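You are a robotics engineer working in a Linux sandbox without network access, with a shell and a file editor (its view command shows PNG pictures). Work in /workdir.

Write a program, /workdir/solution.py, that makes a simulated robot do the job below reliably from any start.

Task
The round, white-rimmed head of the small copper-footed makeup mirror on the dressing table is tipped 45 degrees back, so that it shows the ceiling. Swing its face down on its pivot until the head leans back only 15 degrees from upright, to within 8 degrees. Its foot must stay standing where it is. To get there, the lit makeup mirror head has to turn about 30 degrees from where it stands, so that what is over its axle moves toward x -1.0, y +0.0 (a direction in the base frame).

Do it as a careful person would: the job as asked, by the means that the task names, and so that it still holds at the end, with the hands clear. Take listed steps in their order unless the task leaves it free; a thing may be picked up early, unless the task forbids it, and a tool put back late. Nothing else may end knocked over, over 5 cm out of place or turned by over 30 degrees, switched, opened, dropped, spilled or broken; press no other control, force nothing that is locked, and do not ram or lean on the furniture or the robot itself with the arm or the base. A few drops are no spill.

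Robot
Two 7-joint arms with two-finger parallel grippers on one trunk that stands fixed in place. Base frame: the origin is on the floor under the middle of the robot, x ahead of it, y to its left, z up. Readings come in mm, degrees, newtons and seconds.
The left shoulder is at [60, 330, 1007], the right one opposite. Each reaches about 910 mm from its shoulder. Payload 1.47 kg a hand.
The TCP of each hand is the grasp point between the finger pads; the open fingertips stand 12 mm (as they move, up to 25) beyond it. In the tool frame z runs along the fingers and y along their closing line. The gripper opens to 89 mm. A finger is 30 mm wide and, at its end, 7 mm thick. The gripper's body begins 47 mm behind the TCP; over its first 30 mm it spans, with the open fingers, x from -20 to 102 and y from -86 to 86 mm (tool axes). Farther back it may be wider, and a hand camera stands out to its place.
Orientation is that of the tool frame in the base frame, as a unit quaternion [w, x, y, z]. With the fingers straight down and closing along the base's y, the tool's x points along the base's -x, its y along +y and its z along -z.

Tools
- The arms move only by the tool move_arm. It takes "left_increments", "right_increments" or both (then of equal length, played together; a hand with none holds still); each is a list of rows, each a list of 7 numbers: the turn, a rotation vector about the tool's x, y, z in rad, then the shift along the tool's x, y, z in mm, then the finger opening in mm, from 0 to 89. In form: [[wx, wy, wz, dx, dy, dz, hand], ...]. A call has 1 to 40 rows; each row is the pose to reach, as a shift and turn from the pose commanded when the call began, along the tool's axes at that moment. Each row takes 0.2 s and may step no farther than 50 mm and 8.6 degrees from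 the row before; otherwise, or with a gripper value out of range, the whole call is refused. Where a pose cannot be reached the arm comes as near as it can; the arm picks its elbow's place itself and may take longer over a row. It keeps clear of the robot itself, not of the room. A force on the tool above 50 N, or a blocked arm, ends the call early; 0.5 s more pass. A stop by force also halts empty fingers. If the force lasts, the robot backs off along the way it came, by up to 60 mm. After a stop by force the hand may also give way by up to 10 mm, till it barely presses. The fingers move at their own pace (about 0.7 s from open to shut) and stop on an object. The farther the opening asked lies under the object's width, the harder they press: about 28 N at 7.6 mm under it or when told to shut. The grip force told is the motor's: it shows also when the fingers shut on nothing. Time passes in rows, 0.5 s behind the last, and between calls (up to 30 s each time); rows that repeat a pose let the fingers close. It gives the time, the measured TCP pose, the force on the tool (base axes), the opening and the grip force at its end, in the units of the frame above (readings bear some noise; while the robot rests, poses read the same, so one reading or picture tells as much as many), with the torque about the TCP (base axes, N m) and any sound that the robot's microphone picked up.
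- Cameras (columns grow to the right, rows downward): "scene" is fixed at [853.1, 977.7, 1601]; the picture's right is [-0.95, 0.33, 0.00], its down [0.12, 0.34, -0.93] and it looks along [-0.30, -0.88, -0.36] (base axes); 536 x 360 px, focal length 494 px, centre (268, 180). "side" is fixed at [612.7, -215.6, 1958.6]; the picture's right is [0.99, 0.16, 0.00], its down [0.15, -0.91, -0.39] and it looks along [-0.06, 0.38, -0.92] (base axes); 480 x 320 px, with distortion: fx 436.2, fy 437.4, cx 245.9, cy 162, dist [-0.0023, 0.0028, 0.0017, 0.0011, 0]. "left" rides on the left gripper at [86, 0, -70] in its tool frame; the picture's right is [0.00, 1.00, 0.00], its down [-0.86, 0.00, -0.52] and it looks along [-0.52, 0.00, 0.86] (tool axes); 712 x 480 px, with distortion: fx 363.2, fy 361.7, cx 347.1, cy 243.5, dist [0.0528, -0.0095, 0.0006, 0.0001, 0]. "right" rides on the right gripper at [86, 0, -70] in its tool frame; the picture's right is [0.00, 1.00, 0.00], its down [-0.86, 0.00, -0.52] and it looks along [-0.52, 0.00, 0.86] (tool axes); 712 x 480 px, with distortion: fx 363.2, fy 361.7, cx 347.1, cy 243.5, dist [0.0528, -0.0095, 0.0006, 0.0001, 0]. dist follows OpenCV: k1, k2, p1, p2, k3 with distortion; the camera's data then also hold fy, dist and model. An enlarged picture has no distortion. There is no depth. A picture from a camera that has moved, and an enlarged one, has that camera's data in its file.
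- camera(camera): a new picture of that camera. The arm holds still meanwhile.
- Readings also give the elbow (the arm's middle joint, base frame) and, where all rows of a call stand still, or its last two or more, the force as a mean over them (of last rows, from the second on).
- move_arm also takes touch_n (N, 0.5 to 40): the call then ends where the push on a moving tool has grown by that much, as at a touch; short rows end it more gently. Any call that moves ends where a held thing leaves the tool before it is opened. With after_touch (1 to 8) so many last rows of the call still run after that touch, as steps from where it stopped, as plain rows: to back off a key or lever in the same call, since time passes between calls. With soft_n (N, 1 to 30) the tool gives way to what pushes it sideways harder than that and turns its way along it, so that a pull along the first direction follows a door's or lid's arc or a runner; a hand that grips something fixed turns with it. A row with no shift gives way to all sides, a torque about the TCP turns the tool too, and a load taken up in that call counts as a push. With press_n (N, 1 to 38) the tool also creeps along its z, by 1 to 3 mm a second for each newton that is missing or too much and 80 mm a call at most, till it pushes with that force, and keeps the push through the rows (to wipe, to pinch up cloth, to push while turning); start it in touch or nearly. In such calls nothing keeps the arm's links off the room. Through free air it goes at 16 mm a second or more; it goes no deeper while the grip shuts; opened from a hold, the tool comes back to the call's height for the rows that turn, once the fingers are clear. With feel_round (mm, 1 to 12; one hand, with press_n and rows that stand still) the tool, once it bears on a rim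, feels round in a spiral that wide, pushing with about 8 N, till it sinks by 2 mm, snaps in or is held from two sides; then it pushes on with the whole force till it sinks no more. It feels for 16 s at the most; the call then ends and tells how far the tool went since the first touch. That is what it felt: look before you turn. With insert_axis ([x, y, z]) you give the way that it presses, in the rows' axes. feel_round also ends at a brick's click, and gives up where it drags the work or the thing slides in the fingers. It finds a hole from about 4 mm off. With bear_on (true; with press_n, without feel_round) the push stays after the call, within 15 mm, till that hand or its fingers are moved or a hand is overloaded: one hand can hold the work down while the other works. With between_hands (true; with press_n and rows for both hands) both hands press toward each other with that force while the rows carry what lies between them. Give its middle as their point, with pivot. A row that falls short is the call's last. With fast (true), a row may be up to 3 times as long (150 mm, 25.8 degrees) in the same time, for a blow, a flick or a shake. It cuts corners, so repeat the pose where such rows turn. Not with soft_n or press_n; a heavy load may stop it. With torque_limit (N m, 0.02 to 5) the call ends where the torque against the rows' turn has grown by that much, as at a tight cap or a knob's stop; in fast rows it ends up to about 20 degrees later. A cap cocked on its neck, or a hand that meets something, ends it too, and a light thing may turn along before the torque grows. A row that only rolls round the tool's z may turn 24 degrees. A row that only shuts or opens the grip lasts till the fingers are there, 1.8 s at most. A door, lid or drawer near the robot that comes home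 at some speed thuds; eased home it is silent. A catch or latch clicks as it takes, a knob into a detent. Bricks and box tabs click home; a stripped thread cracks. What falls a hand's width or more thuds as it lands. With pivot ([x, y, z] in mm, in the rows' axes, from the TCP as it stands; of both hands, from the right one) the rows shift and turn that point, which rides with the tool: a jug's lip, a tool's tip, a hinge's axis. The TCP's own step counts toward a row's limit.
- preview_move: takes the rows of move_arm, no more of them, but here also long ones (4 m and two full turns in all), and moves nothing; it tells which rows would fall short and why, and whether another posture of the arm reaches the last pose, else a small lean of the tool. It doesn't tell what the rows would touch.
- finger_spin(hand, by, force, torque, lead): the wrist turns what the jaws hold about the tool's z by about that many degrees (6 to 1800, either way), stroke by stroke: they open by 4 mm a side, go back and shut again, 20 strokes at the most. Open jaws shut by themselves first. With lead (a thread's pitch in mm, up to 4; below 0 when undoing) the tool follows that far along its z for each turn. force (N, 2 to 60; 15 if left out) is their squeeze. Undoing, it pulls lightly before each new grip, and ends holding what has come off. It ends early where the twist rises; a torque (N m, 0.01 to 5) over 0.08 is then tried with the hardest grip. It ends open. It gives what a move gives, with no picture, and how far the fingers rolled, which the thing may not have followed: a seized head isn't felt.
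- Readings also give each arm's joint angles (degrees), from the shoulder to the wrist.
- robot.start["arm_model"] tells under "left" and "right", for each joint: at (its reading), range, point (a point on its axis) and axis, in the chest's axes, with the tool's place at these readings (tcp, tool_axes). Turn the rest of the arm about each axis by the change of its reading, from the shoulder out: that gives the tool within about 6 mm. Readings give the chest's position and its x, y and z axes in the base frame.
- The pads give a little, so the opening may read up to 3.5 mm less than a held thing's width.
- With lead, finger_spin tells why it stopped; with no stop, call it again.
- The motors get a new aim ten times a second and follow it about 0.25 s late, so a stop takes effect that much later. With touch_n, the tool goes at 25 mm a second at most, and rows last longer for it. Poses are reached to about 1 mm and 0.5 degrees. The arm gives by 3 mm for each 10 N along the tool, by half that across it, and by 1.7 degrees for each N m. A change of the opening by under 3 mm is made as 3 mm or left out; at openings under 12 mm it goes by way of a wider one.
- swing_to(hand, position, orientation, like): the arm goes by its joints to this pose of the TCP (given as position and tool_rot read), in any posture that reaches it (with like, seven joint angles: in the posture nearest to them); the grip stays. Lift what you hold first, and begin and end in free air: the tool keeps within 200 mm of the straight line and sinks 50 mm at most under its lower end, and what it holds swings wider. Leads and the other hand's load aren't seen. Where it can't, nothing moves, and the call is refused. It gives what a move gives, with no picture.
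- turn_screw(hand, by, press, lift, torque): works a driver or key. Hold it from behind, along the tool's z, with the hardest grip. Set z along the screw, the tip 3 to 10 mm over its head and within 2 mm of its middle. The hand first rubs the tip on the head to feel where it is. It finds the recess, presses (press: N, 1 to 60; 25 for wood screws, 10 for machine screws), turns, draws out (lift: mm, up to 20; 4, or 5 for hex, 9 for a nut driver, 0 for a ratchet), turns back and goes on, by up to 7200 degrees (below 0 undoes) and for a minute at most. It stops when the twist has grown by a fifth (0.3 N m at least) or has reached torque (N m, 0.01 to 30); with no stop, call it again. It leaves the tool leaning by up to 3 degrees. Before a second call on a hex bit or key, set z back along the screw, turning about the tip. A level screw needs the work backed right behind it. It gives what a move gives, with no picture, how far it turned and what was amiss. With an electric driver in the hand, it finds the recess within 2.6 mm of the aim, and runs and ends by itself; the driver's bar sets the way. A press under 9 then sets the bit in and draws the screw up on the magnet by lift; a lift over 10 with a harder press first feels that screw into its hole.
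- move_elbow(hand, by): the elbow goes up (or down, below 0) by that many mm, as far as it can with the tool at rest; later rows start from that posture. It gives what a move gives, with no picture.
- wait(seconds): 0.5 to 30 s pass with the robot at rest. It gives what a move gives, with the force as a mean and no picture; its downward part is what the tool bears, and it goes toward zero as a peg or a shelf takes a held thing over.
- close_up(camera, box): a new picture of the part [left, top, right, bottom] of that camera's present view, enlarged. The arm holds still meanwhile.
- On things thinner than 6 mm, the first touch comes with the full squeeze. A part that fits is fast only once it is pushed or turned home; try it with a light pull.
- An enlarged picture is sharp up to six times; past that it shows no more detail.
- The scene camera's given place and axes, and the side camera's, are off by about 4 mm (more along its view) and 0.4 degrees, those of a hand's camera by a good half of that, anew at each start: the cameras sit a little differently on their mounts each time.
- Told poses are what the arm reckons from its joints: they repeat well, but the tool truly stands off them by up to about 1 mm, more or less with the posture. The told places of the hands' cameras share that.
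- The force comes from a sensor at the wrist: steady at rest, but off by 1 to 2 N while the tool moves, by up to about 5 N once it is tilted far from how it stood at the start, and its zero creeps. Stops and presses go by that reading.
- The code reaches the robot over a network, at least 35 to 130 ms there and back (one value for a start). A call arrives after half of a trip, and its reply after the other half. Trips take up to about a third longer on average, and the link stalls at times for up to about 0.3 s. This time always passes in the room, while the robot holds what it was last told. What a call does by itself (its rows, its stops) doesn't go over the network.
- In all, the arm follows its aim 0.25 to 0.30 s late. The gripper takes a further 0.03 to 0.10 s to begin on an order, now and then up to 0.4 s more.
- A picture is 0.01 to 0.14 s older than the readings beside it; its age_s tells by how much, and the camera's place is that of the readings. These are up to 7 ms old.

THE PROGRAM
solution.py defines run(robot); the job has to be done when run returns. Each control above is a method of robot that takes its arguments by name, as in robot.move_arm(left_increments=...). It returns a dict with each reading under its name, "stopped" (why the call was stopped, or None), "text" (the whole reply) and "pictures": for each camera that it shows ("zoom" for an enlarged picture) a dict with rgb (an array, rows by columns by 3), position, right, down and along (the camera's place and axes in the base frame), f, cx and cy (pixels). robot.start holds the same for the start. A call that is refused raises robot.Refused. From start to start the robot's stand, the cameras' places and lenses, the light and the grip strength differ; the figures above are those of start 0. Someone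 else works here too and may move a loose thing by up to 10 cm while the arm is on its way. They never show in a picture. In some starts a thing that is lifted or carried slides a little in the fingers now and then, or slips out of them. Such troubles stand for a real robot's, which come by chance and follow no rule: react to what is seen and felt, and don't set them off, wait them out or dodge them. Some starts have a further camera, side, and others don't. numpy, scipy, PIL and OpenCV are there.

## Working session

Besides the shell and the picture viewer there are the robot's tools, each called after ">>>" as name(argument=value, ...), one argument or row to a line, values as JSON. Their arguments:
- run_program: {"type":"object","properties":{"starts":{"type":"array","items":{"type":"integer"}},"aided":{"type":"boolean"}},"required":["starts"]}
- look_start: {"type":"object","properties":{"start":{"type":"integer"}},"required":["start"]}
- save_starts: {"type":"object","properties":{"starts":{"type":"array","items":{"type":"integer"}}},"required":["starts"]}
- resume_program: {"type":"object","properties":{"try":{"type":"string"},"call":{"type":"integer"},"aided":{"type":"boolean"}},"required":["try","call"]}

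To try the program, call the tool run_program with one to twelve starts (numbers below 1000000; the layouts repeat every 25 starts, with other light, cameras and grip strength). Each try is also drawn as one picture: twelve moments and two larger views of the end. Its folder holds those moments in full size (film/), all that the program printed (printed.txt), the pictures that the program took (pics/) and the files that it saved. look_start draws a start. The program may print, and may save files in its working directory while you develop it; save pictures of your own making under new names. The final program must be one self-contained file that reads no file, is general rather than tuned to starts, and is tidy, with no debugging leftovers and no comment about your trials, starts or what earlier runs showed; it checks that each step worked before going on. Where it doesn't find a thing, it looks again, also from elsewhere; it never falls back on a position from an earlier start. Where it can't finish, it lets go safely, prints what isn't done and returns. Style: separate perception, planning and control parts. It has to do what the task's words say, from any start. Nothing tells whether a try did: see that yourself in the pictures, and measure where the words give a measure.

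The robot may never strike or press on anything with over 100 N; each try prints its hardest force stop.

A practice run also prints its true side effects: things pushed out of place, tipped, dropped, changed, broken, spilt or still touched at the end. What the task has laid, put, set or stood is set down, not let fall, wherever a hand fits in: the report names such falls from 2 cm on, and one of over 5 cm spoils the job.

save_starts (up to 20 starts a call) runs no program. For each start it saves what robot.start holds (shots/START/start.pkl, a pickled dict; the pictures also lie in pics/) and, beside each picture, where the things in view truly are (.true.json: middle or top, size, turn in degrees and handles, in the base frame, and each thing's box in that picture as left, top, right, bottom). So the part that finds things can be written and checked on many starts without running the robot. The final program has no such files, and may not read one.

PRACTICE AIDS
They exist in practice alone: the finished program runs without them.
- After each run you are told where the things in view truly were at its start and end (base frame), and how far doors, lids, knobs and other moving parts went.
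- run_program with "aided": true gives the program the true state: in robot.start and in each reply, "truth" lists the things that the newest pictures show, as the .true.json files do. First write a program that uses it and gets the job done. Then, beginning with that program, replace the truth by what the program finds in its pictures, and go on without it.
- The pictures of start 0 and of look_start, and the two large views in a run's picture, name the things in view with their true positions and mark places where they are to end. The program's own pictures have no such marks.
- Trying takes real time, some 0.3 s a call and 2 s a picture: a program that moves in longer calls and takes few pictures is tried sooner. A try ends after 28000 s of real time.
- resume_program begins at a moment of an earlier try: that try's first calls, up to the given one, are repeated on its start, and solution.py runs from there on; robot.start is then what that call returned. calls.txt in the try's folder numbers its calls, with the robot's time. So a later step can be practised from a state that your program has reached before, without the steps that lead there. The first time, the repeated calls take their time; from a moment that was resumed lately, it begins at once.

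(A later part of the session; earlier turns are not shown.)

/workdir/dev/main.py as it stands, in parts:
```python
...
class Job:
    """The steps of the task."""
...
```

```bash
cd /workdir && cat -n dev/main.py
```

```text
     1	"""Swing the head of the makeup mirror down until it leans back 15 degrees.
     2	
     3	The white ring on the mirror's face gives the head's pose. One hand pinches the
     4	rim at its side and turns it about the axle, while the other hand's camera
     5	watches the head and the foot.
     6	
     7	Units are mm, degrees and newtons; places are in the robot's base frame.
     8	"""
     9	from dataclasses import dataclass, replace
    10	
    11	import cv2
    12	import numpy as np
    13	from scipy.ndimage import gaussian_filter1d, map_coordinates
    14	from scipy.optimize import least_squares
    15	from scipy.spatial.transform import Rotation
    16	
    17	# ------------------------------------------------------------ task and mirror
    18	
    19	START_LEAN = 45.0
    20	GOAL_LEAN = 15.0
    21	ALLOWED_LEAN_ERROR = 8.0
    22	
    23	RING_OUTER = 87.1       # radii of the white ring
    24	RING_INNER = 69.7
    25	HEAD_RADIUS = 91.0
    26	HEAD_THICKNESS = 16.6
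    27	AXLE_DEPTH = 16.4       # the axle lies this far behind the ring's face
    28	AXLE_DROP = 5.0         # and this far under the ring's centre
    29	STEM_LENGTH = 222.0     # from the axle down to the top of the foot
    30	FOOT_RADIUS = 60.0
    31	
    32	UP = np.array([0.0, 0.0, 1.0])
    33	
    34	
    35	class Setback(Exception):
    36	    """A step did not work out; a new attempt may."""
    37	
    38	
    39	class DeadEnd(Exception):
    40	    """Going on would do harm."""
    41	
    42	
    43	def unit(vectors):
    44	    return vectors / np.linalg.norm(vectors, axis=-1, keepdims=True)
    45	
    46	
    47	@dataclass(frozen=True)
    48	class Head:
    49	    """The mirror's head. At heading 0 it faces -x; at lean 0 it is upright."""
    50	    centre: np.ndarray
    51	    heading: float
    52	    lean: float
    53	
    54	    @property
    55	    def axle(self):
    56	        heading = np.radians(self.heading)
    57	        return np.array([-np.sin(heading), np.cos(heading), 0.0])
    58	
    59	    @property
    60	    def front(self):
    61	        return np.cross(UP, self.axle)
    62	
    63	    @property
    64	    def normal(self):
    65	        lean = np.radians(self.lean)
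    66	        return np.cos(lean) * self.front + np.sin(lean) * UP
    67	
    68	    @property
    69	    def up(self):
    70	        return np.cross(self.axle, self.normal)
    71	
    72	    @property
    73	    def pivot(self):
    74	        return self.centre - AXLE_DEPTH * self.normal - AXLE_DROP * self.up
    75	
    76	    @property
    77	    def foot(self):
    78	        return self.pivot - STEM_LENGTH * UP
    79	
    80	    def circle(self, radius, angles):
    81	        """Points on the face, on a circle round its centre."""
    82	        spokes = np.outer(np.cos(angles), self.axle) + np.outer(np.sin(angles), self.up)
    83	        return self.centre + np.reshape(radius, (-1, 1)) * spokes
    84	
    85	    def advanced(self, distance):
    86	        return replace(self, centre=self.centre + distance * self.normal)
    87	
    88	    def matches(self, other, distance, angle):
    89	        return (np.linalg.norm(self.centre - other.centre) < distance
    90	                and self.normal @ other.normal > np.cos(np.radians(angle)))
    91	
    92	
    93	# ----------------------------------------------------------------- perception
    94	
    95	RING_ANGLES = np.linspace(0, 2 * np.pi, 90, endpoint=False)
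    96	EDGE_NOISE_PX = 0.7
    97	MIN_SUPPORT = 0.6
    98	# How far a camera may sit off its told pose, per axis: mm, degrees.
    99	MOUNT_SPREAD = {"scene": (3.0, 0.3), "side": (3.0, 0.3), "left": (1.6, 0.17), "right": (1.6, 0.17)}
   100	
   101	
   102	class View:
   103	    """A picture, reduced to its whiteness, and the camera that took it."""
   104	
   105	    def __init__(self, camera, picture):
   106	        self.camera = camera
   107	        self.white = picture["rgb"].min(axis=2).astype(np.float32)
   108	        self.position = np.array(picture["position"], float)
   109	        self.axes = np.array([picture[name] for name in ("right", "down", "along")], float)
   110	        self.focal = np.array([picture["f"], picture.get("fy", picture["f"])], float)
   111	        self.middle = np.array([picture["cx"], picture["cy"]], float) - 0.5
   112	        self.dist = np.array(picture.get("dist", np.zeros(5)), float)
   113	
   114	    def project(self, points, mount=(0.0,) * 6):
   115	        """Pixels of the points; mount is a small shift and turn of the camera."""
   116	        local = (np.atleast_2d(points) - self.position) @ self.axes.T
   117	        local = local + mount[:3] + np.cross(np.radians(mount[3:]), local)
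   118	        x, y = (local[:, :2] / np.maximum(local[:, 2:], 1.0)).T
   119	        k1, k2, p1, p2, k3 = self.dist
   120	        r2 = x * x + y * y
   121	        gain = 1 + r2 * (k1 + r2 * (k2 + r2 * k3))
   122	        bent = np.c_[x * gain + 2 * p1 * x * y + p2 * (r2 + 2 * x * x),
   123	                     y * gain + p1 * (r2 + 2 * y * y) + 2 * p2 * x * y]
   124	        return bent * self.focal + self.middle
   125	
   126	    def rays(self, pixels):
   127	        flat = (pixels - self.middle) / self.focal
   128	        flat = cv2.undistortPoints(flat[:, None, :], np.eye(3), self.dist)[:, 0]
   129	        return unit(np.c_[flat, np.ones(len(flat))] @ self.axes)
   130	
   131	    def sample(self, pixels):
   132	        """Whiteness at the pixels; NaN outside the picture."""
   133	        return map_coordinates(self.white, [pixels[..., 1], pixels[..., 0]], order=1, cval=np.nan)
   134	
   135	    def pixels_per_mm(self, point):
   136	        return self.focal[0] / np.linalg.norm(point - self.position)
   137	
   138	
   139	@dataclass(frozen=True)
   140	class Edges:
   141	    """Points on the ring's outer and inner edge, as found in one view."""
   142	    view: View
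   143	    radii: np.ndarray
   144	    angles: np.ndarray
   145	    pixels: np.ndarray
   146	    normals: np.ndarray
   147	
   148	    def misfit(self, head, mount=(0.0,) * 6):
   149	        expected = self.view.project(head.circle(self.radii, self.angles), mount)
   150	        return np.sum((expected - self.pixels) * self.normals, axis=1)
   151	
   152	
   153	@dataclass(frozen=True)
   154	class Sighting:
   155	    """The head according to one view; support is the share of edge that fits."""
   156	    head: Head
   157	    edges: Edges
   158	    support: float
   159	
   160	    @property
   161	    def view(self):
   162	        return self.edges.view
   163	
   164	
   165	def bright_ellipses(view):
   166	    """Ellipses through the contours of bright regions, and through parts of them."""
   167	    smooth = cv2.GaussianBlur(view.white, (0, 0), 0.7)
   168	    for level in np.linspace(0.35, 0.9, 6) * np.percentile(smooth, 99.8):
   169	        mask = (smooth > level).astype(np.uint8)
   170	        for contour in cv2.findContours(mask, cv2.RETR_LIST, cv2.CHAIN_APPROX_NONE)[0]:
   171	            points = contour[:, 0].astype(np.float32)
   172	            count = len(points)
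   173	            if count < 70:
   174	                continue
   175	            arcs = [np.roll(points, -eighth * count // 8, axis=0)[:max(50, count // parts)]
   176	                    for parts in (2, 4) for eighth in range(8)]
   177	            for arc in [points] + arcs:
   178	                ellipse = cv2.fitEllipse(arc)
   179	                minor, major = sorted(ellipse[1])
   180	                if 25 < major < 600 and minor > 0.2 * major:
   181	                    yield ellipse
   182	
   183	
   184	def ellipse_points(ellipse, scale):
   185	    middle, size, angle = ellipse
   186	    cos, sin = np.cos(np.radians(angle)), np.sin(np.radians(angle))
   187	    spokes = 0.5 * np.c_[np.cos(RING_ANGLES), np.sin(RING_ANGLES)] * size
   188	    return middle + np.multiply.outer(scale, spokes @ [[cos, sin], [-sin, cos]])
   189	
   190	
   191	def band_score(view, ellipse, scale):
   192	    """How well the scaled ellipse bounds an even band that is darker on both sides."""
   193	    inner = RING_INNER / RING_OUTER
   194	    scales = scale * np.array([inner - 0.1, (inner + 1) / 2, 1.08])
   195	    inside, band, outside = view.sample(ellipse_points(ellipse, scales))
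   196	    level = np.median(np.nan_to_num(band))
   197	    even = np.abs(band - level) < 0.15 * level
   198	    return np.mean([even & (inside < 0.8 * level), even & (outside < 0.8 * level)])
   199	
   200	
   201	def ring_outlines(view, most=4):
   202	    """The likeliest outer outlines of the white ring, best first."""
   203	    scored = [(band_score(view, ellipse, scale), ellipse, scale)
   204	              for ellipse in bright_ellipses(view) for scale in (1.0, RING_OUTER / RING_INNER)]
   205	    outlines = []
   206	    for score, ellipse, scale in sorted(scored, key=lambda item: -item[0]):
   207	        if score < 0.45 or len(outlines) == most:
   208	            break
   209	        outline = ellipse_points(ellipse, scale)
   210	        if all(np.linalg.norm(outline.mean(axis=0) - other.mean(axis=0)) > 4 for other in outlines):
   211	            outlines.append(outline)
   212	    return outlines
   213	
   214	
   215	def head_from_outline(view, outline, expected_normal):
   216	    """Of the two ring poses that give this outline, the one nearer the expected normal."""
   217	    rays = view.rays(outline)
   218	    x, y, z = rays.T
   219	    terms = np.c_[x * x, y * y, z * z, 2 * x * y, 2 * x * z, 2 * y * z]
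   220	    xx, yy, zz, xy, xz, yz = np.linalg.svd(terms)[2][-1]
   221	    cone = np.array([[xx, xy, xz], [xy, yy, yz], [xz, yz, zz]])
   222	    (low, mid, high), axes = np.linalg.eigh(cone * -np.sign(np.linalg.det(cone)))
   223	    if not low < 0 < mid:
   224	        return None
   225	    ahead = np.copysign(np.sqrt((mid - low) / (high - low)), axes[:, 0] @ rays[0]) * axes[:, 0]
   226	    aside = np.copysign(np.sqrt((high - mid) / (high - low)), -axes[:, 2] @ expected_normal) * axes[:, 2]
   227	    centre = view.position + RING_OUTER / np.sqrt(-low * high) * (high * ahead + low * aside)
   228	    back = ahead + aside
   229	    return Head(centre, np.degrees(np.arctan2(back[1], back[0])),
   230	                np.degrees(np.arctan2(-back[2], np.hypot(back[0], back[1]))))
   231	
   232	
   233	def find_edges(view, head, reach_mm):
   234	    """Search across both edges of the supposed ring for where its white ends."""
   235	    angles = np.tile(RING_ANGLES, 2)
   236	    radii = np.repeat([RING_OUTER, RING_INNER], len(RING_ANGLES))
   237	    pixels = view.project(head.circle(radii, angles))
   238	    band = view.project(head.circle((RING_OUTER + RING_INNER) / 2, angles))
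   239	    tangents = unit(view.project(head.circle(radii, angles + 0.01)) - pixels)
   240	    normals = np.c_[tangents[:, 1], -tangents[:, 0]]
   241	    normals *= np.sign(np.sum(normals * (pixels - band), axis=1))[:, None]
   242	
   243	    step = 0.2
   244	    reach = np.clip(reach_mm * view.pixels_per_mm(head.centre), 2.5, 20.0)
   245	    offsets = np.arange(-reach, reach, step)
   246	    profiles = view.sample(pixels[:, None] + offsets[:, None] * normals[:, None])
   247	    drop = -gaussian_filter1d(np.nan_to_num(profiles), 0.7 / step, order=1, mode="nearest") / step
   248	    best = drop.argmax(axis=1)
   249	    level = np.median(np.nan_to_num(view.sample(band)))
   250	    clear = ((drop.max(axis=1) > 0.05 * level) & (profiles.max(axis=1) > 0.8 * level)
   251	             & (best > 0) & (best < len(offsets) - 1))
   252	    pixels = pixels + offsets[best][:, None] * normals
   253	    return Edges(view, radii[clear], angles[clear], pixels[clear], normals[clear])
   254	
   255	
   256	def plausible(head):
   257	    """The mirror stands on a table near the robot and faces it."""
   258	    x, y, z = head.centre
   259	    return x > 0 and np.hypot(x, y) < 1200 and z > 600 and abs(head.heading) < 60 and -15 < head.lean < 60
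   260	
   261	
   262	def fit_head(view, head):
   263	    """Refine a guess on the ring's edges; the last unknown is the ring's glare in pixels."""
   264	    for reach_mm in (8.0, 5.0, 3.0):
   265	        edges = find_edges(view, head, reach_mm)
   266	        if len(edges.angles) < len(RING_ANGLES):
   267	            return None
   268	        fit = least_squares(lambda x: edges.misfit(Head(x[:3], x[3], x[4])) + x[5],
   269	                            np.r_[head.centre, head.heading, head.lean, 0.0],
   270	                            loss="cauchy", f_scale=EDGE_NOISE_PX)
   271	        head = Head(fit.x[:3], fit.x[3], fit.x[4])
   272	    support = np.sum(np.abs(fit.fun) < 1.0) / (2 * len(RING_ANGLES))
   273	    return Sighting(head, edges, support) if support > MIN_SUPPORT and plausible(head) else None
   274	
   275	
   276	def sight_head(view, expected=None):
   277	    """Find the head anywhere in a view, or return None."""
   278	    normal = (expected or Head(np.zeros(3), 0.0, START_LEAN)).normal
   279	    guesses = [head_from_outline(view, outline, normal) for outline in ring_outlines(view)]
   280	    sightings = [fit_head(view, guess) for guess in guesses + [expected] if guess]
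   281	    return max(filter(None, sightings), key=lambda sighting: sighting.support, default=None)
   282	
   283	
   284	def agreeing_sightings(views, expected=None):
   285	    """The best supported group of sightings that tell of the same pose."""
   286	    sightings = list(filter(None, (sight_head(view, expected) for view in views)))
   287	    groups = [[other for other in sightings if other.head.matches(one.head, 25.0, 3.0)]
   288	              for one in sightings]
   289	    return max(groups, key=lambda group: sum(sighting.support for sighting in group), default=[])
   290	
   291	
   292	def fuse(sightings):
   293	    """One pose for all views, letting each camera sit a little off on its mount."""
   294	    if not sightings:
   295	        return None
   296	
   297	    def misfit(x):
   298	        head, parts = Head(x[:3], x[3], x[4]), []
   299	        for sighting, own in zip(sightings, x[5:].reshape(-1, 7)):
   300	            mount, glare = own[:6], own[6]
   301	            error = (sighting.edges.misfit(head, mount) + glare) / EDGE_NOISE_PX
   302	            parts.append(0.4 * np.sign(error) * np.sqrt(np.log1p(error ** 2)))
   303	            parts.append(mount / np.repeat(MOUNT_SPREAD[sighting.view.camera], 3))
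   304	        return np.concatenate(parts)
   305	
   306	    mean = np.mean([np.r_[s.head.centre, s.head.heading, s.head.lean] for s in sightings], axis=0)
   307	    x = least_squares(misfit, np.r_[mean, np.zeros(7 * len(sightings))], max_nfev=60).x
   308	    return Head(x[:3], x[3], x[4])
   309	
   310	
   311	def foot_shift(before, after, head):
   312	    """How far the foot moved between two views from one place; None if it isn't seen."""
   313	    scale = before.pixels_per_mm(head.foot)
< truncated lines 315-397 >
...of the rim, with the hand's camera on top.
   397	
   398	    The fingers lie nearly along the axle, so that turning the head is a roll of
   399	    the wrist. Letting them rise more brings the wrist nearer, but also lower.
   400	    """
   401	    closing = SIDE[hand] * head.normal
   402	    middle = head.centre - HEAD_THICKNESS / 2 * head.normal
   403	    for rise in np.radians(FINGER_RISES):
   404	        fingers = np.sin(rise) * head.up - np.cos(rise) * SIDE[hand] * head.axle
   405	        rotation = Rotation.from_matrix(np.c_[np.cross(closing, fingers), closing, fingers])
   406	        yield Pose(middle - HEAD_RADIUS * fingers, rotation)
   407	
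   408	
   409	def line(start, end, step_mm, step_degrees=6.0):
   410	    count = int(max(start.distance(end) / step_mm, start.angle(end) / step_degrees)) + 1
   411	    return [start.toward(end, (k + 1) / count) for k in range(count)]
   412	
   413	
   414	def arc(start, head, angle, step_degrees):
   415	    count = int(abs(angle) / step_degrees) + 1
   416	    return [start.turned(head, angle * (k + 1) / count) for k in range(count)]
   417	
   418	
   419	def whole_route(grip, head):
   420	    """The poses that a hand passes to get in, turn the head and get out."""
   421	    turn = arc(grip, head, GOAL_LEAN - head.lean, 8.0)
   422	    return [grip.backed(ENTRY_DISTANCE), grip, *turn, turn[-1].backed(ENTRY_DISTANCE)]
   423	
   424	
   425	# -------------------------------------------------------------------- control
   426	
   427	OPEN_GAP = 89.0         # keeps the fingers out of the hand camera's view
   428	ENTRY_GAP = 60.0
   429	FEELING_GAPS = (32.0, 29.0, 26.0, 23.0, 20.0, 17.0)
   430	GRIP_GAP = 10.0
   431	FELT_FORCE = 0.6        # a finger touches the head
   432	YIELD_PER_NEWTON = 1.0
   433	MAX_YIELD = 1.5
   434	SEATING = 1.0           # turning about a point behind the axle keeps weight on the foot
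   435	TOUCH_FORCE = 5.0
   436	TURN_FORCE = 18.0
   437	TURN_TORQUE = 1.2
   438	TURN_STAGES = (3.0, 7.0, 10.0, 10.0, 5.0, 5.0)
   439	AIMED_LEAN_ERROR = 3.0
   440	MAX_FOOT_SHIFT = 9.0
   441	ATTEMPTS = 5
   442	
   443	
   444	class Rig:
   445	    """The robot's arms and cameras, with its latest readings."""
   446	
   447	    def __init__(self, robot):
   448	        self.robot = robot
   449	        self.reading = robot.start
   450	        self.fixed_cameras = [name for name in ("scene", "side") if name in robot.start["pictures"]]
   451	
   452	    def view(self, camera):
   453	        return View(camera, self.robot.camera(camera=camera)["pictures"][camera])
   454	
   455	    def pose(self, hand):
   456	        w, x, y, z = self.reading[f"{hand}_tool_rot"]
   457	        return Pose(np.array(self.reading[f"{hand}_position"], float), Rotation.from_quat([x, y, z, w]))
   458	
   459	    def force(self, hand):
   460	        return np.array(self.reading[f"{hand}_force"], float)
   461	
   462	    def holds_rim(self, hand):
   463	        return (abs(self.reading[f"{hand}_finger_gap"] - HEAD_THICKNESS) < 4.0
   464	                and self.reading[f"{hand}_gripper_force"] > 3.0)
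   465	
   466	    def increments(self, hand, poses, gap):
   467	        start = self.pose(hand)
   468	        to_tool = start.rotation.inv()
   469	        rows = [np.r_[(to_tool * pose.rotation).as_rotvec(), to_tool.apply(pose.position - start.position), gap]
   470	                for pose in poses]
   471	        return {f"{hand}_increments": [row.tolist() for row in rows]}
   472	
   473	    def can_reach(self, hand, poses):
   474	        reply = self.robot.preview_move(**self.increments(hand, poses, ENTRY_GAP))
   475	        return "fall short" not in reply["text"]
   476	
   477	    def follow(self, hand, poses, gap, **guards):
   478	        """Move through the poses and tell whether the hand got to the last one."""
   479	        self.reading = self.robot.move_arm(**self.increments(hand, poses, gap), **guards)
   480	        reached, goal = self.pose(hand), poses[-1]
   481	        return not self.reading["stopped"] and reached.distance(goal) < 6.0 and reached.angle(goal) < 3.0
   482	
   483	    def travel(self, hand, pose, gap):
   484	        return self.follow(hand, line(self.pose(hand), pose, 25.0), gap)
   485	
   486	    def creep(self, hand, pose, gap):
   487	        return self.follow(hand, line(self.pose(hand), pose, 10.0), gap, touch_n=TOUCH_FORCE)
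   488	
   489	    def settle(self, hand, gap, sideways=0.0):
   490	        """Set the opening, shift along the closing line and rest for a steady force reading."""
   491	        pose = self.pose(hand).shifted([0.0, sideways, 0.0])
   492	        self.follow(hand, [pose] * 5, gap)
   493	
   494	    def swing(self, hand, pose):
   495	        """Go through free air to a pose and tell whether the hand got there."""
   496	        x, y, z, w = pose.rotation.as_quat().tolist()
   497	        try:
   498	            self.reading = self.robot.swing_to(hand=hand, position=pose.position.tolist(),
   499	                                               orientation=[w, x, y, z],
   500	                                               like=self.reading[f"{hand}_joint angles"])
   501	        except self.robot.Refused:
   502	            return False
   503	        if self.reading["stopped"]:
   504	            raise DeadEnd(f"the {hand} arm met something ({self.reading['stopped']})")
   505	        return self.pose(hand).distance(pose) < 10.0
   506	
   507	
   508	class Watch:
   509	    """Follows head and foot through a hand camera that stays where it is."""
   510	
   511	    def __init__(self, rig, sighting, lean):
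   512	        self.rig = rig
   513	        self.first = self.latest = sighting
   514	        self.lean_offset = lean - sighting.head.lean
   515	
   516	    def look(self):
   517	        for _ in range(2):
   518	            sighting = sight_head(self.rig.view(self.first.view.camera), self.latest.head)
   519	            if sighting:
   520	                self.latest = sighting
   521	                return
   522	        raise Setback("the mirror is out of sight")
   523	
   524	    def confirm_unmoved(self):
   525	        self.look()
   526	        if not self.latest.head.matches(self.first.head, 3.0, 1.5):
   527	            raise Setback("the mirror has moved since it was measured")
   528	
   529	    def lean(self):
   530	        return self.latest.head.lean + self.lean_offset
   531	
   532	    def foot_stays(self):
   533	        shift = foot_shift(self.first.view, self.latest.view, self.first.head)
   534	        return shift is not None and shift < MAX_FOOT_SHIFT
   535	
   536	
   537	class Job:
   538	    """The steps of the task."""
   539	
   540	    def __init__(self, robot):
   541	        self.rig = Rig(robot)
   542	        views = [View(camera, picture) for camera, picture in robot.start["pictures"].items()]
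   543	        self.head = fuse(agreeing_sightings(views))
   544	        self.sightings = {}         # of the last measurement, by camera
   545	        self.first_gripped = None   # the head as it stood before it was touched
   546	        self.setbacks = 0
   547	
   548	    def search_views(self):
   549	        yield [self.rig.view(camera) for camera in self.rig.fixed_cameras + list(SIDE)]
   550	        for poses in zip(*map(search_poses, SIDE)):
   551	            for hand, pose in zip(SIDE, poses):
   552	                if self.rig.swing(hand, pose):
   553	                    yield [self.rig.view(hand)]
   554	
   555	    def search(self):
   556	        """Find the mirror without knowing where it is."""
   557	        for views in self.search_views():
   558	            head = fuse(agreeing_sightings(views))
   559	            if head:
   560	                return head
   561	        raise Setback("no camera shows the mirror")
   562	
   563	    def go_to_lookouts(self):
   564	        """Place both hands' cameras before the mirror; after a setback, in other places."""
   565	        for hand in hands_by_nearness(self.head):
   566	            poses = lookout_poses(self.head, hand)
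   567	            first = self.setbacks % len(poses)
   568	            for pose in poses[first:] + poses[:first]:
   569	                if self.rig.pose(hand).distance(pose) < 30.0 or self.rig.swing(hand, pose):
   570	                    break
   571	
   572	    def measure(self):
   573	        """Measure the head with all cameras, both hands standing clear of it."""
   574	        self.head = self.head or self.search()
   575	        self.go_to_lookouts()
   576	        cameras = list(reversed(hands_by_nearness(self.head))) + self.rig.fixed_cameras
   577	        sightings = agreeing_sightings([self.rig.view(camera) for camera in cameras], self.head)
   578	        self.sightings = {sighting.view.camera: sighting for sighting in sightings}
   579	        self.head = fuse(sightings)
   580	        if len(sightings) < 2:
   581	            raise Setback("too few cameras agree on the mirror's pose")
   582	
   583	    def lean_error(self):
   584	        return abs(self.head.lean - GOAL_LEAN)
   585	
   586	    def choose_grip(self):
   587	        for hand in hands_by_nearness(self.head):
   588	            if hand in self.sightings and OTHER[hand] in self.sightings:
   589	                for grip in rim_grips(self.head, hand):
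   590	                    if self.rig.can_reach(hand, whole_route(grip, self.head)):
   591	                        return hand, grip
   592	        raise Setback("no hand reaches the rim while the other sees it")
   593	
   594	    def tilt(self):
   595	        """Take the rim and turn it; whatever happens, let go and stand clear again."""
   596	        hand, grip = self.choose_grip()
   597	        watch = Watch(self.rig, self.sightings[OTHER[hand]], self.head.lean)
   598	        lookout = self.rig.pose(hand)
   599	        try:
   600	            self.approach(hand, grip, watch)
   601	            self.take_rim(hand, grip)
   602	            self.turn_head(hand, watch)
   603	        finally:
   604	            self.withdraw(hand, lookout)
   605	
   606	    def approach(self, hand, grip, watch):
   607	        """Bring the open fingers round the rim, seeing on the way that the mirror stays."""
   608	        entry = grip.backed(ENTRY_DISTANCE)
   609	        halfway = self.rig.pose(hand).toward(entry, 0.5)
   610	        for move, pose in ((self.rig.travel, halfway), (self.rig.travel, entry), (self.rig.creep, grip)):
   611	            if not move(hand, pose, ENTRY_GAP):
   612	                raise Setback("the fingers did not get round the rim")
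   613	            watch.confirm_unmoved()
   614	
   615	    def take_rim(self, hand, grip):
   616	        """Close by small steps, yielding to the finger that touches first.
   617	
   618	        The mirror is light: a grip that is off centre would lift or shove its foot.
   619	        """
   620	        self.first_gripped = self.first_gripped or self.head
   621	        closing = grip.rotation.apply([0.0, 1.0, 0.0])
   622	        self.rig.settle(hand, FEELING_GAPS[0])
   623	        self.rig.settle(hand, FEELING_GAPS[0])
   624	        unloaded = self.rig.force(hand)
   625	        for gap in FEELING_GAPS[1:]:
   626	            self.rig.settle(hand, gap)
   627	            push = (self.rig.force(hand) - unloaded) @ closing
   628	            if abs(push) > FELT_FORCE:
   629	                self.rig.settle(hand, gap, np.clip(YIELD_PER_NEWTON * push, -MAX_YIELD, MAX_YIELD))
   630	        self.rig.settle(hand, GRIP_GAP)
   631	        if not self.rig.holds_rim(hand):
   632	            raise Setback("the fingers did not close on the rim")
   633	        self.head = self.head.advanced((self.rig.pose(hand).position - grip.position) @ self.head.normal)
   634	
   635	    def turn_head(self, hand, watch):
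   636	        """Turn in stages, seeing after each that the head follows and the foot stays."""
   637	        seated = self.head.advanced(-SEATING)
   638	        for stage in TURN_STAGES:
   639	            lean, start = watch.lean(), self.rig.pose(hand)
   640	            angle = float(np.clip(GOAL_LEAN - lean, -stage, stage))
   641	            if abs(angle) < 1.0:
   642	                return
   643	            turned = self.rig.follow(hand, arc(start, seated, angle, 2.0), GRIP_GAP,
   644	                                     touch_n=TURN_FORCE, torque_limit=TURN_TORQUE)
   645	            if not self.rig.holds_rim(hand):
   646	                raise Setback("the rim slipped out of the fingers")
   647	            watch.look()
   648	            if not (turned and watch.foot_stays()):
   649	                self.rig.follow(hand, line(self.rig.pose(hand), start, 2.0, 2.0), GRIP_GAP)
   650	                raise Setback("the foot was not seen to stay put" if turned else "the head resists the turn")
   651	            if abs(watch.lean() - lean - angle) > 4.0:
   652	                raise Setback("the head does not follow the fingers")
   653	
   654	    def withdraw(self, hand, lookout):
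   655	        """Open, draw straight back off the rim, and return to the lookout."""
   656	        self.rig.settle(hand, ENTRY_GAP)
   657	        pose = self.rig.pose(hand)
   658	        too_near = HEAD_RADIUS + ENTRY_DISTANCE - np.linalg.norm(pose.position - self.head.centre)
   659	        if too_near > 5.0 and not any(self.rig.creep(hand, pose.backed(too_near), gap)
   660	                                      for gap in (ENTRY_GAP, OPEN_GAP)):
   661	            raise DeadEnd("the open hand did not come clear of the rim")
   662	        if not self.rig.travel(hand, lookout, OPEN_GAP):
   663	            raise DeadEnd("the hand did not get back to its lookout")
   664	
   665	    def report(self):
   666	        if self.head is None:
   667	            print("Not done: the mirror was not found.")
   668	            return
   669	        shift = np.linalg.norm(self.head.pivot - (self.first_gripped or self.head).pivot)
   670	        done = self.lean_error() < ALLOWED_LEAN_ERROR and shift < 2 * MAX_FOOT_SHIFT
   671	        print(f"{'Done' if done else 'Not done'}: the head was last measured leaning back "
   672	              f"{self.head.lean:.1f} degrees (asked: {GOAL_LEAN:.0f}), "
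   673	              f"its stand {shift:.0f} mm from where it stood.")
   674	
   675	
   676	def run(robot):
   677	    job = Job(robot)
   678	    for attempts_left in range(ATTEMPTS, -1, -1):
   679	        try:
   680	            job.measure()
   681	            if job.lean_error() < AIMED_LEAN_ERROR or not attempts_left:
   682	                break
   683	            job.tilt()
   684	        except (Setback, robot.Refused) as trouble:
   685	            print(f"Setback: {trouble}.")
   686	            job.setbacks += 1
   687	        except DeadEnd as trouble:
   688	            print(f"Stopped: {trouble}.")
   689	            break
   690	    job.report()
```

```bash
cd /workdir && cat dev/log_tail.py && echo ------- && cat dev/exp2_tail.py && ls . dev
```

```text
# ---- development logger (not part of the final program)
_run = run
def run(robot):
    import time
    np.set_printoptions(precision=1, suppress=True, linewidth=200)
    log = open("log.txt", "w"); brief = {"F": 0., "M": 0., "foot": [], "Mz": []}
    f0 = Rig.follow
    def follow(self, hand, poses, gaps, **g):
        before = self.reading
        ok = f0(self, hand, poses, gaps, **g); r = self.reading; R = self.pose(hand).rotation.inv()
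        F = R.apply(r[hand+"_force"]); M = R.apply(r[hand+"_moment"])
        print(hand, r["time_s"], ok, r["stopped"], len(poses), g, "F", F, "M", M*100, "gap", r[hand+"_finger_gap"], r[hand+"_gripper_force"],
              "err", round(self.pose(hand).distance(poses[-1]),1), round(self.pose(hand).angle(poses[-1]),1), "elbow", r[hand+"_elbow"], r[hand+"_joint angles"], file=log, flush=True)
        if g.get("touch_n") == TOUCH_FORCE and "F0" not in brief: brief["F0"], brief["M0"] = F, M; brief["gap"]=[]
        if "torque_limit" in g:
            brief["F"] = max(brief["F"], np.linalg.norm(F-brief["F0"])); brief["Mz"].append(round(float((M-brief["M0"])[2]),2)); brief["gap"]=(r[hand+"_finger_gap"], r[hand+"_gripper_force"])
        return ok
    Rig.follow = follow
    fs = globals()["foot_shift"]
    def foot_shift(*a):
        s = fs(*a); brief["foot"].append(None if s is None else round(float(s),1)); return s
    globals()["foot_shift"] = foot_shift
    m0 = Job.measure
    def measure(self):
        m0(self); h = self.head
        print("measured", h.pivot, round(h.heading,1), round(h.lean,1), {k: round(float(s.support),2) for k, s in self.sightings.items()})
    Job.measure = measure
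    t = time.process_time()
    _run(robot)
    print("maxF", round(brief["F"],1), "Mz", brief["Mz"], "foot", brief["foot"], "gap", brief.get("gap"), "cpu", round(time.process_time()-t,1))
-------


def run(robot):
    np.set_printoptions(precision=2, suppress=True, linewidth=200)
    piv = np.array([t for t in robot.start["truth"] if "mirror head" in t["name"]][0]["pivot"], float)
    head = Head(np.zeros(3), 0., 45.); head = replace(head, centre=piv - head.pivot)
    ERR = {110: 0.0, 10: 4.0, 60: -4.0}[int(piv[1])]
    job = Job(robot); rig = job.rig; job.head = head; job.go_to_lookouts()
    true = next(rim_grips(head, "left"))
    grip = next(rim_grips(replace(head, centre=head.centre + ERR * head.normal), "left"))
    F0 = np.zeros(3)
    def log(name, target):
        r = rig.reading; p = rig.pose("left"); R = true.rotation.inv()
        print(name, "F", R.apply(r["left_force"] - F0), "gap", r["left_finger_gap"], r["left_gripper_force"], "off target", R.apply(p.position - target.position),
              "off true", R.apply(p.position - true.position), "ang", np.degrees((R * p.rotation).as_rotvec()))
    def truth():
        c = robot.camera(camera="right"); print("   ", [(t["centre"], t.get("now")) for t in c["truth"] if t["name"] in ("lit makeup mirror head", "lit makeup mirror dimmer")])
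    e = grip.backed(50)
    rig.travel("left", e, 60); log("entry", e)
    rig.reading = robot.wait(seconds=0.5); log("wait", e)
    rig.creep("left", grip, 60); log("creep", grip)
    rig.reading = robot.wait(seconds=0.5); log("wait", grip)
    rig.follow("left", [grip] * 4, 32); log("corr", grip)
    F0 = np.array(rig.reading["left_force"])
    y = grip.rotation.apply([0, 1, 0])
    for gap in (29, 26, 23, 20, 17):
        rig.set_fingers("left", gap); log(f"gap{gap}", grip)
        push = (rig.reading["left_force"] - F0) @ y
        if abs(push) > 0.6:
            grip = Pose(rig.pose("left").position + np.sign(push) * 1.5 * y, rig.pose("left").rotation)
            rig.follow("left", [grip] * 3, gap); log("  shift", grip)
    rig.set_fingers("left", 10); log("shut", grip); truth()
.:
dev
pics
runs
shots
solution.py
start0

dev:
calib.pkl
exp2_tail.py
exp_tail.py
explore2_tail.py
kin.py
log_tail.py
main.py
mont.py
perc.py
t1.py
t2.py
t3.py
t4.py
t5.py
```

```bash
cd /workdir && sed -n 311,400p dev/main.py; ls runs | tail -5; ls runs/$(ls runs | tail -1)
```

```text
def foot_shift(before, after, head):
    """How far the foot moved between two views from one place; None if it isn't seen."""
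    scale = before.pixels_per_mm(head.foot)
    size = int(1.3 * FOOT_RADIUS * scale)
    margin = int(FOOT_RADIUS * scale)

    def detail(view, width):
        patch = cv2.getRectSubPix(view.white, (width, width), tuple(view.project(head.foot)[0]))
        patch = np.log(patch + 10.0)
        return cv2.GaussianBlur(patch, (0, 0), 0.8) - cv2.GaussianBlur(patch, (0, 0), 3.0)

    likeness = cv2.matchTemplate(detail(after, size + 2 * margin), detail(before, size), cv2.TM_CCOEFF_NORMED)
    _, best, _, place = cv2.minMaxLoc(likeness)
    return np.linalg.norm(np.subtract(place, margin)) / scale if best > 0.4 else None


# ------------------------------------------------------------------- planning

SIDE = {"left": 1.0, "right": -1.0}
OTHER = {"left": "right", "right": "left"}
# A hand's camera in its tool frame: its place, and its right, down and along.
CAMERA_PLACE = np.array([86.0, 0.0, -70.0])
CAMERA_AXES = np.array([[0.0, 1.0, 0.0], [-0.856, 0.0, -0.517], [-0.517, 0.0, 0.856]])

LOOKOUTS = ((420.0, 45.0), (470.0, 36.0), (400.0, 54.0))    # distance, angle from the front
FINGER_RISES = (12.0, 16.0, 20.0, 6.0)                      # against the axle
ENTRY_DISTANCE = 50.0                                       # the last, straight part of the way


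@dataclass(frozen=True)
class Pose:
    position: np.ndarray
    rotation: Rotation

    def shifted(self, along_tool_axes):
        return Pose(self.position + self.rotation.apply(along_tool_axes), self.rotation)

    def backed(self, distance):
        return self.shifted([0.0, 0.0, -distance])

    def turned(self, head, angle):
        """Carried round the head's axle, adding the angle to the head's lean."""
        turn = Rotation.from_rotvec(np.radians(angle) * head.axle)
        return Pose(head.pivot + turn.apply(self.position - head.pivot), turn * self.rotation)

    def toward(self, other, share):
        turn = Rotation.from_rotvec(share * (self.rotation.inv() * other.rotation).as_rotvec())
        return Pose(self.position + share * (other.position - self.position), self.rotation * turn)

    def distance(self, other):
        return np.linalg.norm(other.position - self.position)

    def angle(self, other):
        return np.degrees((self.rotation.inv() * other.rotation).magnitude())


def camera_pose(place, along):
    """The tool pose that has its camera upright at a place, looking along a direction."""
    right = unit(np.cross(along, UP))
    rotation = Rotation.from_matrix(np.c_[right, np.cross(along, right), along] @ CAMERA_AXES)
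    return Pose(place - rotation.apply(CAMERA_PLACE), rotation)


def search_poses(hand):
    """Views of the room ahead, from high up and close to the robot."""
    place = np.array([380.0, 300.0 * SIDE[hand], 1380.0])
    return [camera_pose(place, unit(np.array([1.0, inward * -SIDE[hand], -0.6])))
            for inward in (0.7, 0.0, -0.7)]


def lookout_poses(head, hand):
    """Slanting views of face and foot, from the hand's own side and clear of the mirror."""
    poses = []
    for distance, angle in LOOKOUTS:
        aside = SIDE[hand] * np.radians(angle)
        outward = unit(np.cos(aside) * head.front + np.sin(aside) * head.axle + 0.57 * UP)
        poses.append(camera_pose(head.centre + distance * outward, -outward))
    return poses


def hands_by_nearness(head):
    return ("left", "right") if head.centre[1] >= 0 else ("right", "left")


def rim_grips(head, hand):
    """Pinches of face and back at the side of the rim, with the hand's camera on top.

    The fingers lie nearly along the axle, so that turning the head is a roll of
    the wrist. Letting them rise more brings the wrist nearer, but also lower.
    """
011_start19
011_start20
011_start21
011_start23
011_start6
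calls.txt
film
film.png
log.txt
pics
printed.txt
solution.py
```

```bash
cd /workdir && cat > dev/scen_right.py <<'EOF'

# ---- scenario: right hand works, no side camera
hands_by_nearness = lambda head: ("right", "left")
_run2 = run
def run(robot):
    robot.start["pictures"].pop("side", None)
    _run2(robot)
EOF
cat dev/main.py dev/log_tail.py dev/scen_right.py > solution.py
```

```text
(no output)
```

>>> run_program(
  starts=[3,4,5],
)

```text
start 3: the program ran to its end; ended at 50 s after 35 calls; force stops 0; side effects: none; picture: runs/012_start3/film.png
truly, at the start (base frame, mm): lit makeup mirror head middle [760.0, 110.0, 1114.0], turned to 45.0 degrees (shut -5.0, open 45.0)
truly, at the end (base frame, mm): lit makeup mirror head middle [756.0, 110.0, 1112.0], turned to 14.9 degrees (shut -5.0, open 45.0); ring dish middle [720.0, 290.0, 869.0], turned -90.0 degrees; hot roller middle [770.0, -150.0, 893.0], turned -90.0 degrees; gold ring middle [740.0, 370.0, 863.0], turned -90.0 degrees; white swatch tile middle [760.0, -80.0, 864.0], turned -94.0 degrees; hot roller middle [790.0, -210.0, 893.0], turned -90.0 degrees; lit makeup mirror dimmer middle [730.0, 110.0, 896.0], turned to 0.0 degrees (shut 0.0, open 180.0)
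truly, parts that move: lit makeup mirror head turns from -5 (shut) to 45 (open) degrees: 45 at the start, 14.9 to 45 on the way, 14.9 at the end; lit makeup mirror dimmer turns from 0 (shut) to 180 (open) degrees: 0 at the start, 0 to 0 on the way, 0 at the end; blusher compact lid turns from 0 (shut) to 125 (open) degrees: -0 at the start, -0 to -0 on the way, -0 at the end; heated roller set lid turns from 0 (shut) to 100 (open) degrees: -0 at the start, -0 to -0 on the way, -0 at the end; heated roller set switch turns from 0 (shut) to 56 (open) degrees: -0 at the start, -0 to -0 on the way, -0 at the end
measured [ 763.6  108.  1107. ] -0.4 44.7 {'left': 0.98, 'right': 1.0, 'scene': 0.99}
measured [ 764.8  107.7 1105.9] -0.1 14.7 {'left': 0.97, 'right': 1.0, 'scene': 0.96}
Done: the head was last measured leaning back 14.7 degrees (asked: 15), its stand 2 mm from where it stood.
maxF 3.2 Mz [0.14, 0.01, 0.03, 0.07] foot [0.0, 0.0, 0.0, 0.0] gap (16.0, 16.7) cpu 10.3

start 4: the program ran to its end; ended at 52 s after 34 calls; force stops 0; side effects: none; picture: runs/012_start4/film.png
truly, at the start (base frame, mm): lit makeup mirror head middle [760.0, 10.0, 1114.0], turned to 45.0 degrees (shut -5.0, open 45.0)
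truly, at the end (base frame, mm): lit makeup mirror head middle [756.0, 10.0, 1112.0], turned to 14.9 degrees (shut -5.0, open 45.0); ring dish middle [720.0, 190.0, 869.0], turned -90.0 degrees; hot roller middle [770.0, -250.0, 893.0], turned -90.0 degrees; gold ring middle [740.0, 270.0, 863.0], turned -90.0 degrees; white swatch tile middle [760.0, -180.0, 864.0], turned -94.0 degrees; lit makeup mirror dimmer middle [730.0, 10.0, 896.0], turned to 0.0 degrees (shut 0.0, open 180.0); hot roller middle [790.0, -310.0, 893.0], turned -90.0 degrees
truly, parts that move: lit makeup mirror head turns from -5 (shut) to 45 (open) degrees: 45 at the start, 14.9 to 45 on the way, 14.9 at the end; lit makeup mirror dimmer turns from 0 (shut) to 180 (open) degrees: 0 at the start, 0 to 0 on the way, 0 at the end; blusher compact lid turns from 0 (shut) to 125 (open) degrees: -0 at the start, -0 to -0 on the way, -0 at the end; heated roller set lid turns from 0 (shut) to 100 (open) degrees: -0 at the start, -0 to -0 on the way, -0 at the end; heated roller set switch turns from 0 (shut) to 56 (open) degrees: -0 at the start, -0 to -0 on the way, -0 at the end
measured [ 761.5   12.3 1105.2] 0.3 44.9 {'left': 0.98, 'right': 1.0, 'scene': 1.0}
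measured [ 762.9   11.9 1104.4] 0.5 14.8 {'left': 0.98, 'right': 1.0, 'scene': 0.98}
Done: the head was last measured leaning back 14.8 degrees (asked: 15), its stand 2 mm from where it stood.
maxF 3.9 Mz [0.04, 0.05, 0.08, 0.04] foot [0.0, 0.0, 0.0, 0.0] gap (16.0, 22.8) cpu 10.1

start 5: the program ran to its end; ended at 51 s after 35 calls; force stops 0; side effects: none; picture: runs/012_start5/film.png
truly, at the start (base frame, mm): lit makeup mirror head middle [760.0, 60.0, 1114.0], turned to 45.0 degrees (shut -5.0, open 45.0)
truly, at the end (base frame, mm): lit makeup mirror head middle [756.0, 60.0, 1112.0], turned to 15.1 degrees (shut -5.0, open 45.0); ring dish middle [720.0, 240.0, 869.0], turned -90.0 degrees; hot roller middle [770.0, -200.0, 893.0], turned -90.0 degrees; gold ring middle [740.0, 320.0, 863.0], turned -90.0 degrees; white swatch tile middle [760.0, -130.0, 864.0], turned -94.0 degrees; hot roller middle [790.0, -260.0, 893.0], turned -90.0 degrees; lit makeup mirror dimmer middle [730.0, 60.0, 896.0], turned to 0.0 degrees (shut 0.0, open 180.0)
truly, parts that move: lit makeup mirror head turns from -5 (shut) to 45 (open) degrees: 45 at the start, 15.1 to 45 on the way, 15.1 at the end; lit makeup mirror dimmer turns from 0 (shut) to 180 (open) degrees: 0 at the start, 0 to 0 on the way, 0 at the end; blusher compact lid turns from 0 (shut) to 125 (open) degrees: -0 at the start, -0 to -0 on the way, -0 at the end; heated roller set lid turns from 0 (shut) to 100 (open) degrees: -0 at the start, -0 to -0 on the way, -0 at the end; heated roller set switch turns from 0 (shut) to 56 (open) degrees: -0 at the start, -0 to -0 on the way, -0 at the end
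measured [ 762.3   59.9 1107.3] 0.1 44.4 {'left': 0.98, 'right': 1.0, 'scene': 0.99}
measured [ 764.2   59.7 1106.9] 0.1 14.6 {'left': 0.97, 'right': 1.0}
Done: the head was last measured leaning back 14.6 degrees (asked: 15), its stand 2 mm from where it stood.
maxF 3.7 Mz [0.05, 0.01, 0.13, 0.11] foot [0.0, 1.6, 1.6, 1.6] gap (15.9, 27.8) cpu 9.2
```

```bash
cd /workdir && for s in 3 4 5; do cut -c1-60 runs/012_start$s/log.txt | awk '{print $1}' | sort | uniq -c; done
cat > dev/scen_blind.py <<'EOF'

# ---- scenario: nothing seen at the start, no fixed cameras
_run2 = run
def run(robot):
    robot.start["pictures"].clear()
    sv = Job.search_views
    def search_views(self):
        g = sv(self); next(g)
        for k, v in enumerate(g):
            print("search view", k, v[0].camera); yield v
    Job.search_views = search_views
    _run2(robot)
EOF
cat dev/main.py dev/log_tail.py dev/scen_blind.py > solution.py
```

```text
     19 right
     18 right
     19 right
```

View /workdir/runs/012_start3/film.png

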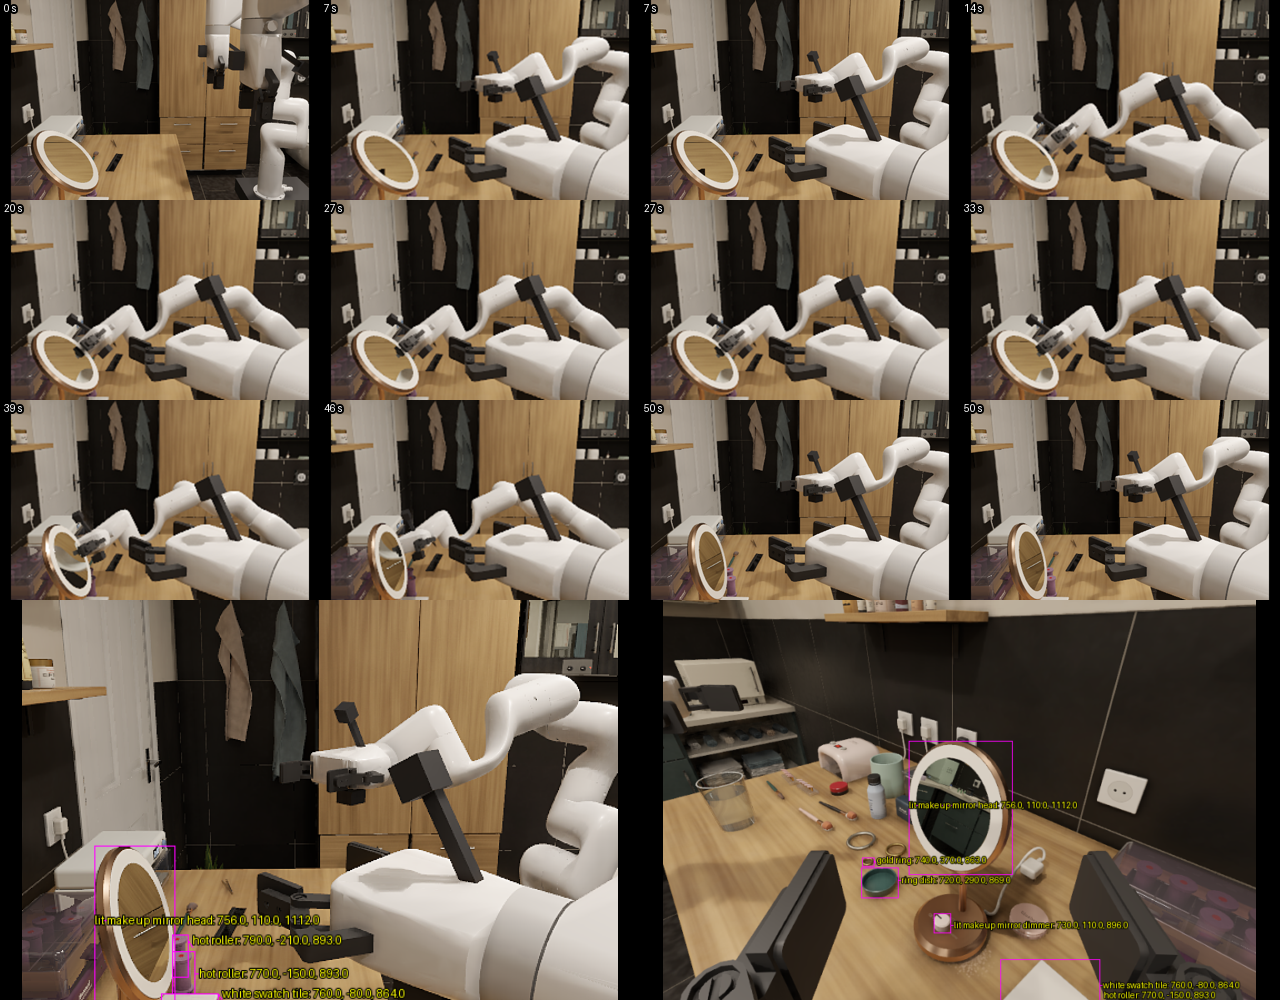

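>>> run_program(
  starts=[6,7,8],
)

```text
start 6: the program ran to its end; ended at 3 s after 48 calls; force stops 0; side effects: none; picture: runs/013_start6/film.png
truly, at the start (base frame, mm): lit makeup mirror head middle [760.0, 110.0, 1114.0], turned to 45.0 degrees (shut -5.0, open 45.0)
truly, at the end (base frame, mm): lit makeup mirror head middle [760.0, 110.0, 1114.0], turned to 45.0 degrees (shut -5.0, open 45.0)
truly, parts that move: lit makeup mirror head turns from -5 (shut) to 45 (open) degrees: 45 at the start, 45 to 45 on the way, 45 at the end
Setback: no camera shows the mirror.
Setback: no camera shows the mirror.
Setback: no camera shows the mirror.
Setback: no camera shows the mirror.
Setback: no camera shows the mirror.
Setback: no camera shows the mirror.
Not done: the mirror was not found.
maxF 0.0 Mz [] foot [] gap None cpu 0.4

start 7: the program ran to its end; ended at 2 s after 48 calls; force stops 0; side effects: none; picture: runs/013_start7/film.png
truly, at the start (base frame, mm): lit makeup mirror head middle [760.0, 10.0, 1114.0], turned to 45.0 degrees (shut -5.0, open 45.0)
truly, at the end (base frame, mm): lit makeup mirror head middle [760.0, 10.0, 1114.0], turned to 45.0 degrees (shut -5.0, open 45.0)
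truly, parts that move: lit makeup mirror head turns from -5 (shut) to 45 (open) degrees: 45 at the start, 45 to 45 on the way, 45 at the end
Setback: no camera shows the mirror.
Setback: no camera shows the mirror.
Setback: no camera shows the mirror.
Setback: no camera shows the mirror.
Setback: no camera shows the mirror.
Setback: no camera shows the mirror.
Not done: the mirror was not found.
maxF 0.0 Mz [] foot [] gap None cpu 0.4

start 8: the program ran to its end; ended at 5 s after 48 calls; force stops 0; side effects: none; picture: runs/013_start8/film.png
truly, at the start (base frame, mm): lit makeup mirror head middle [760.0, 60.0, 1114.0], turned to 45.0 degrees (shut -5.0, open 45.0)
truly, at the end (base frame, mm): lit makeup mirror head middle [760.0, 60.0, 1114.0], turned to 45.0 degrees (shut -5.0, open 45.0)
truly, parts that move: lit makeup mirror head turns from -5 (shut) to 45 (open) degrees: 45 at the start, 45 to 45 on the way, 45 at the end
Setback: no camera shows the mirror.
Setback: no camera shows the mirror.
Setback: no camera shows the mirror.
Setback: no camera shows the mirror.
Setback: no camera shows the mirror.
Setback: no camera shows the mirror.
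Not done: the mirror was not found.
maxF 0.0 Mz [] foot [] gap None cpu 0.4
```

```bash
cd /workdir && head -20 runs/013_start6/calls.txt | cut -c1-600
```

```text
1 0.1 s camera
2 0.2 s camera
3 0.5 s camera
4 0.6 s camera
5 0.9 s camera
6 1.0 s camera
7 1.4 s camera
8 1.4 s camera
9 1.8 s camera
10 1.8 s camera
11 2.2 s camera
12 2.3 s camera
```

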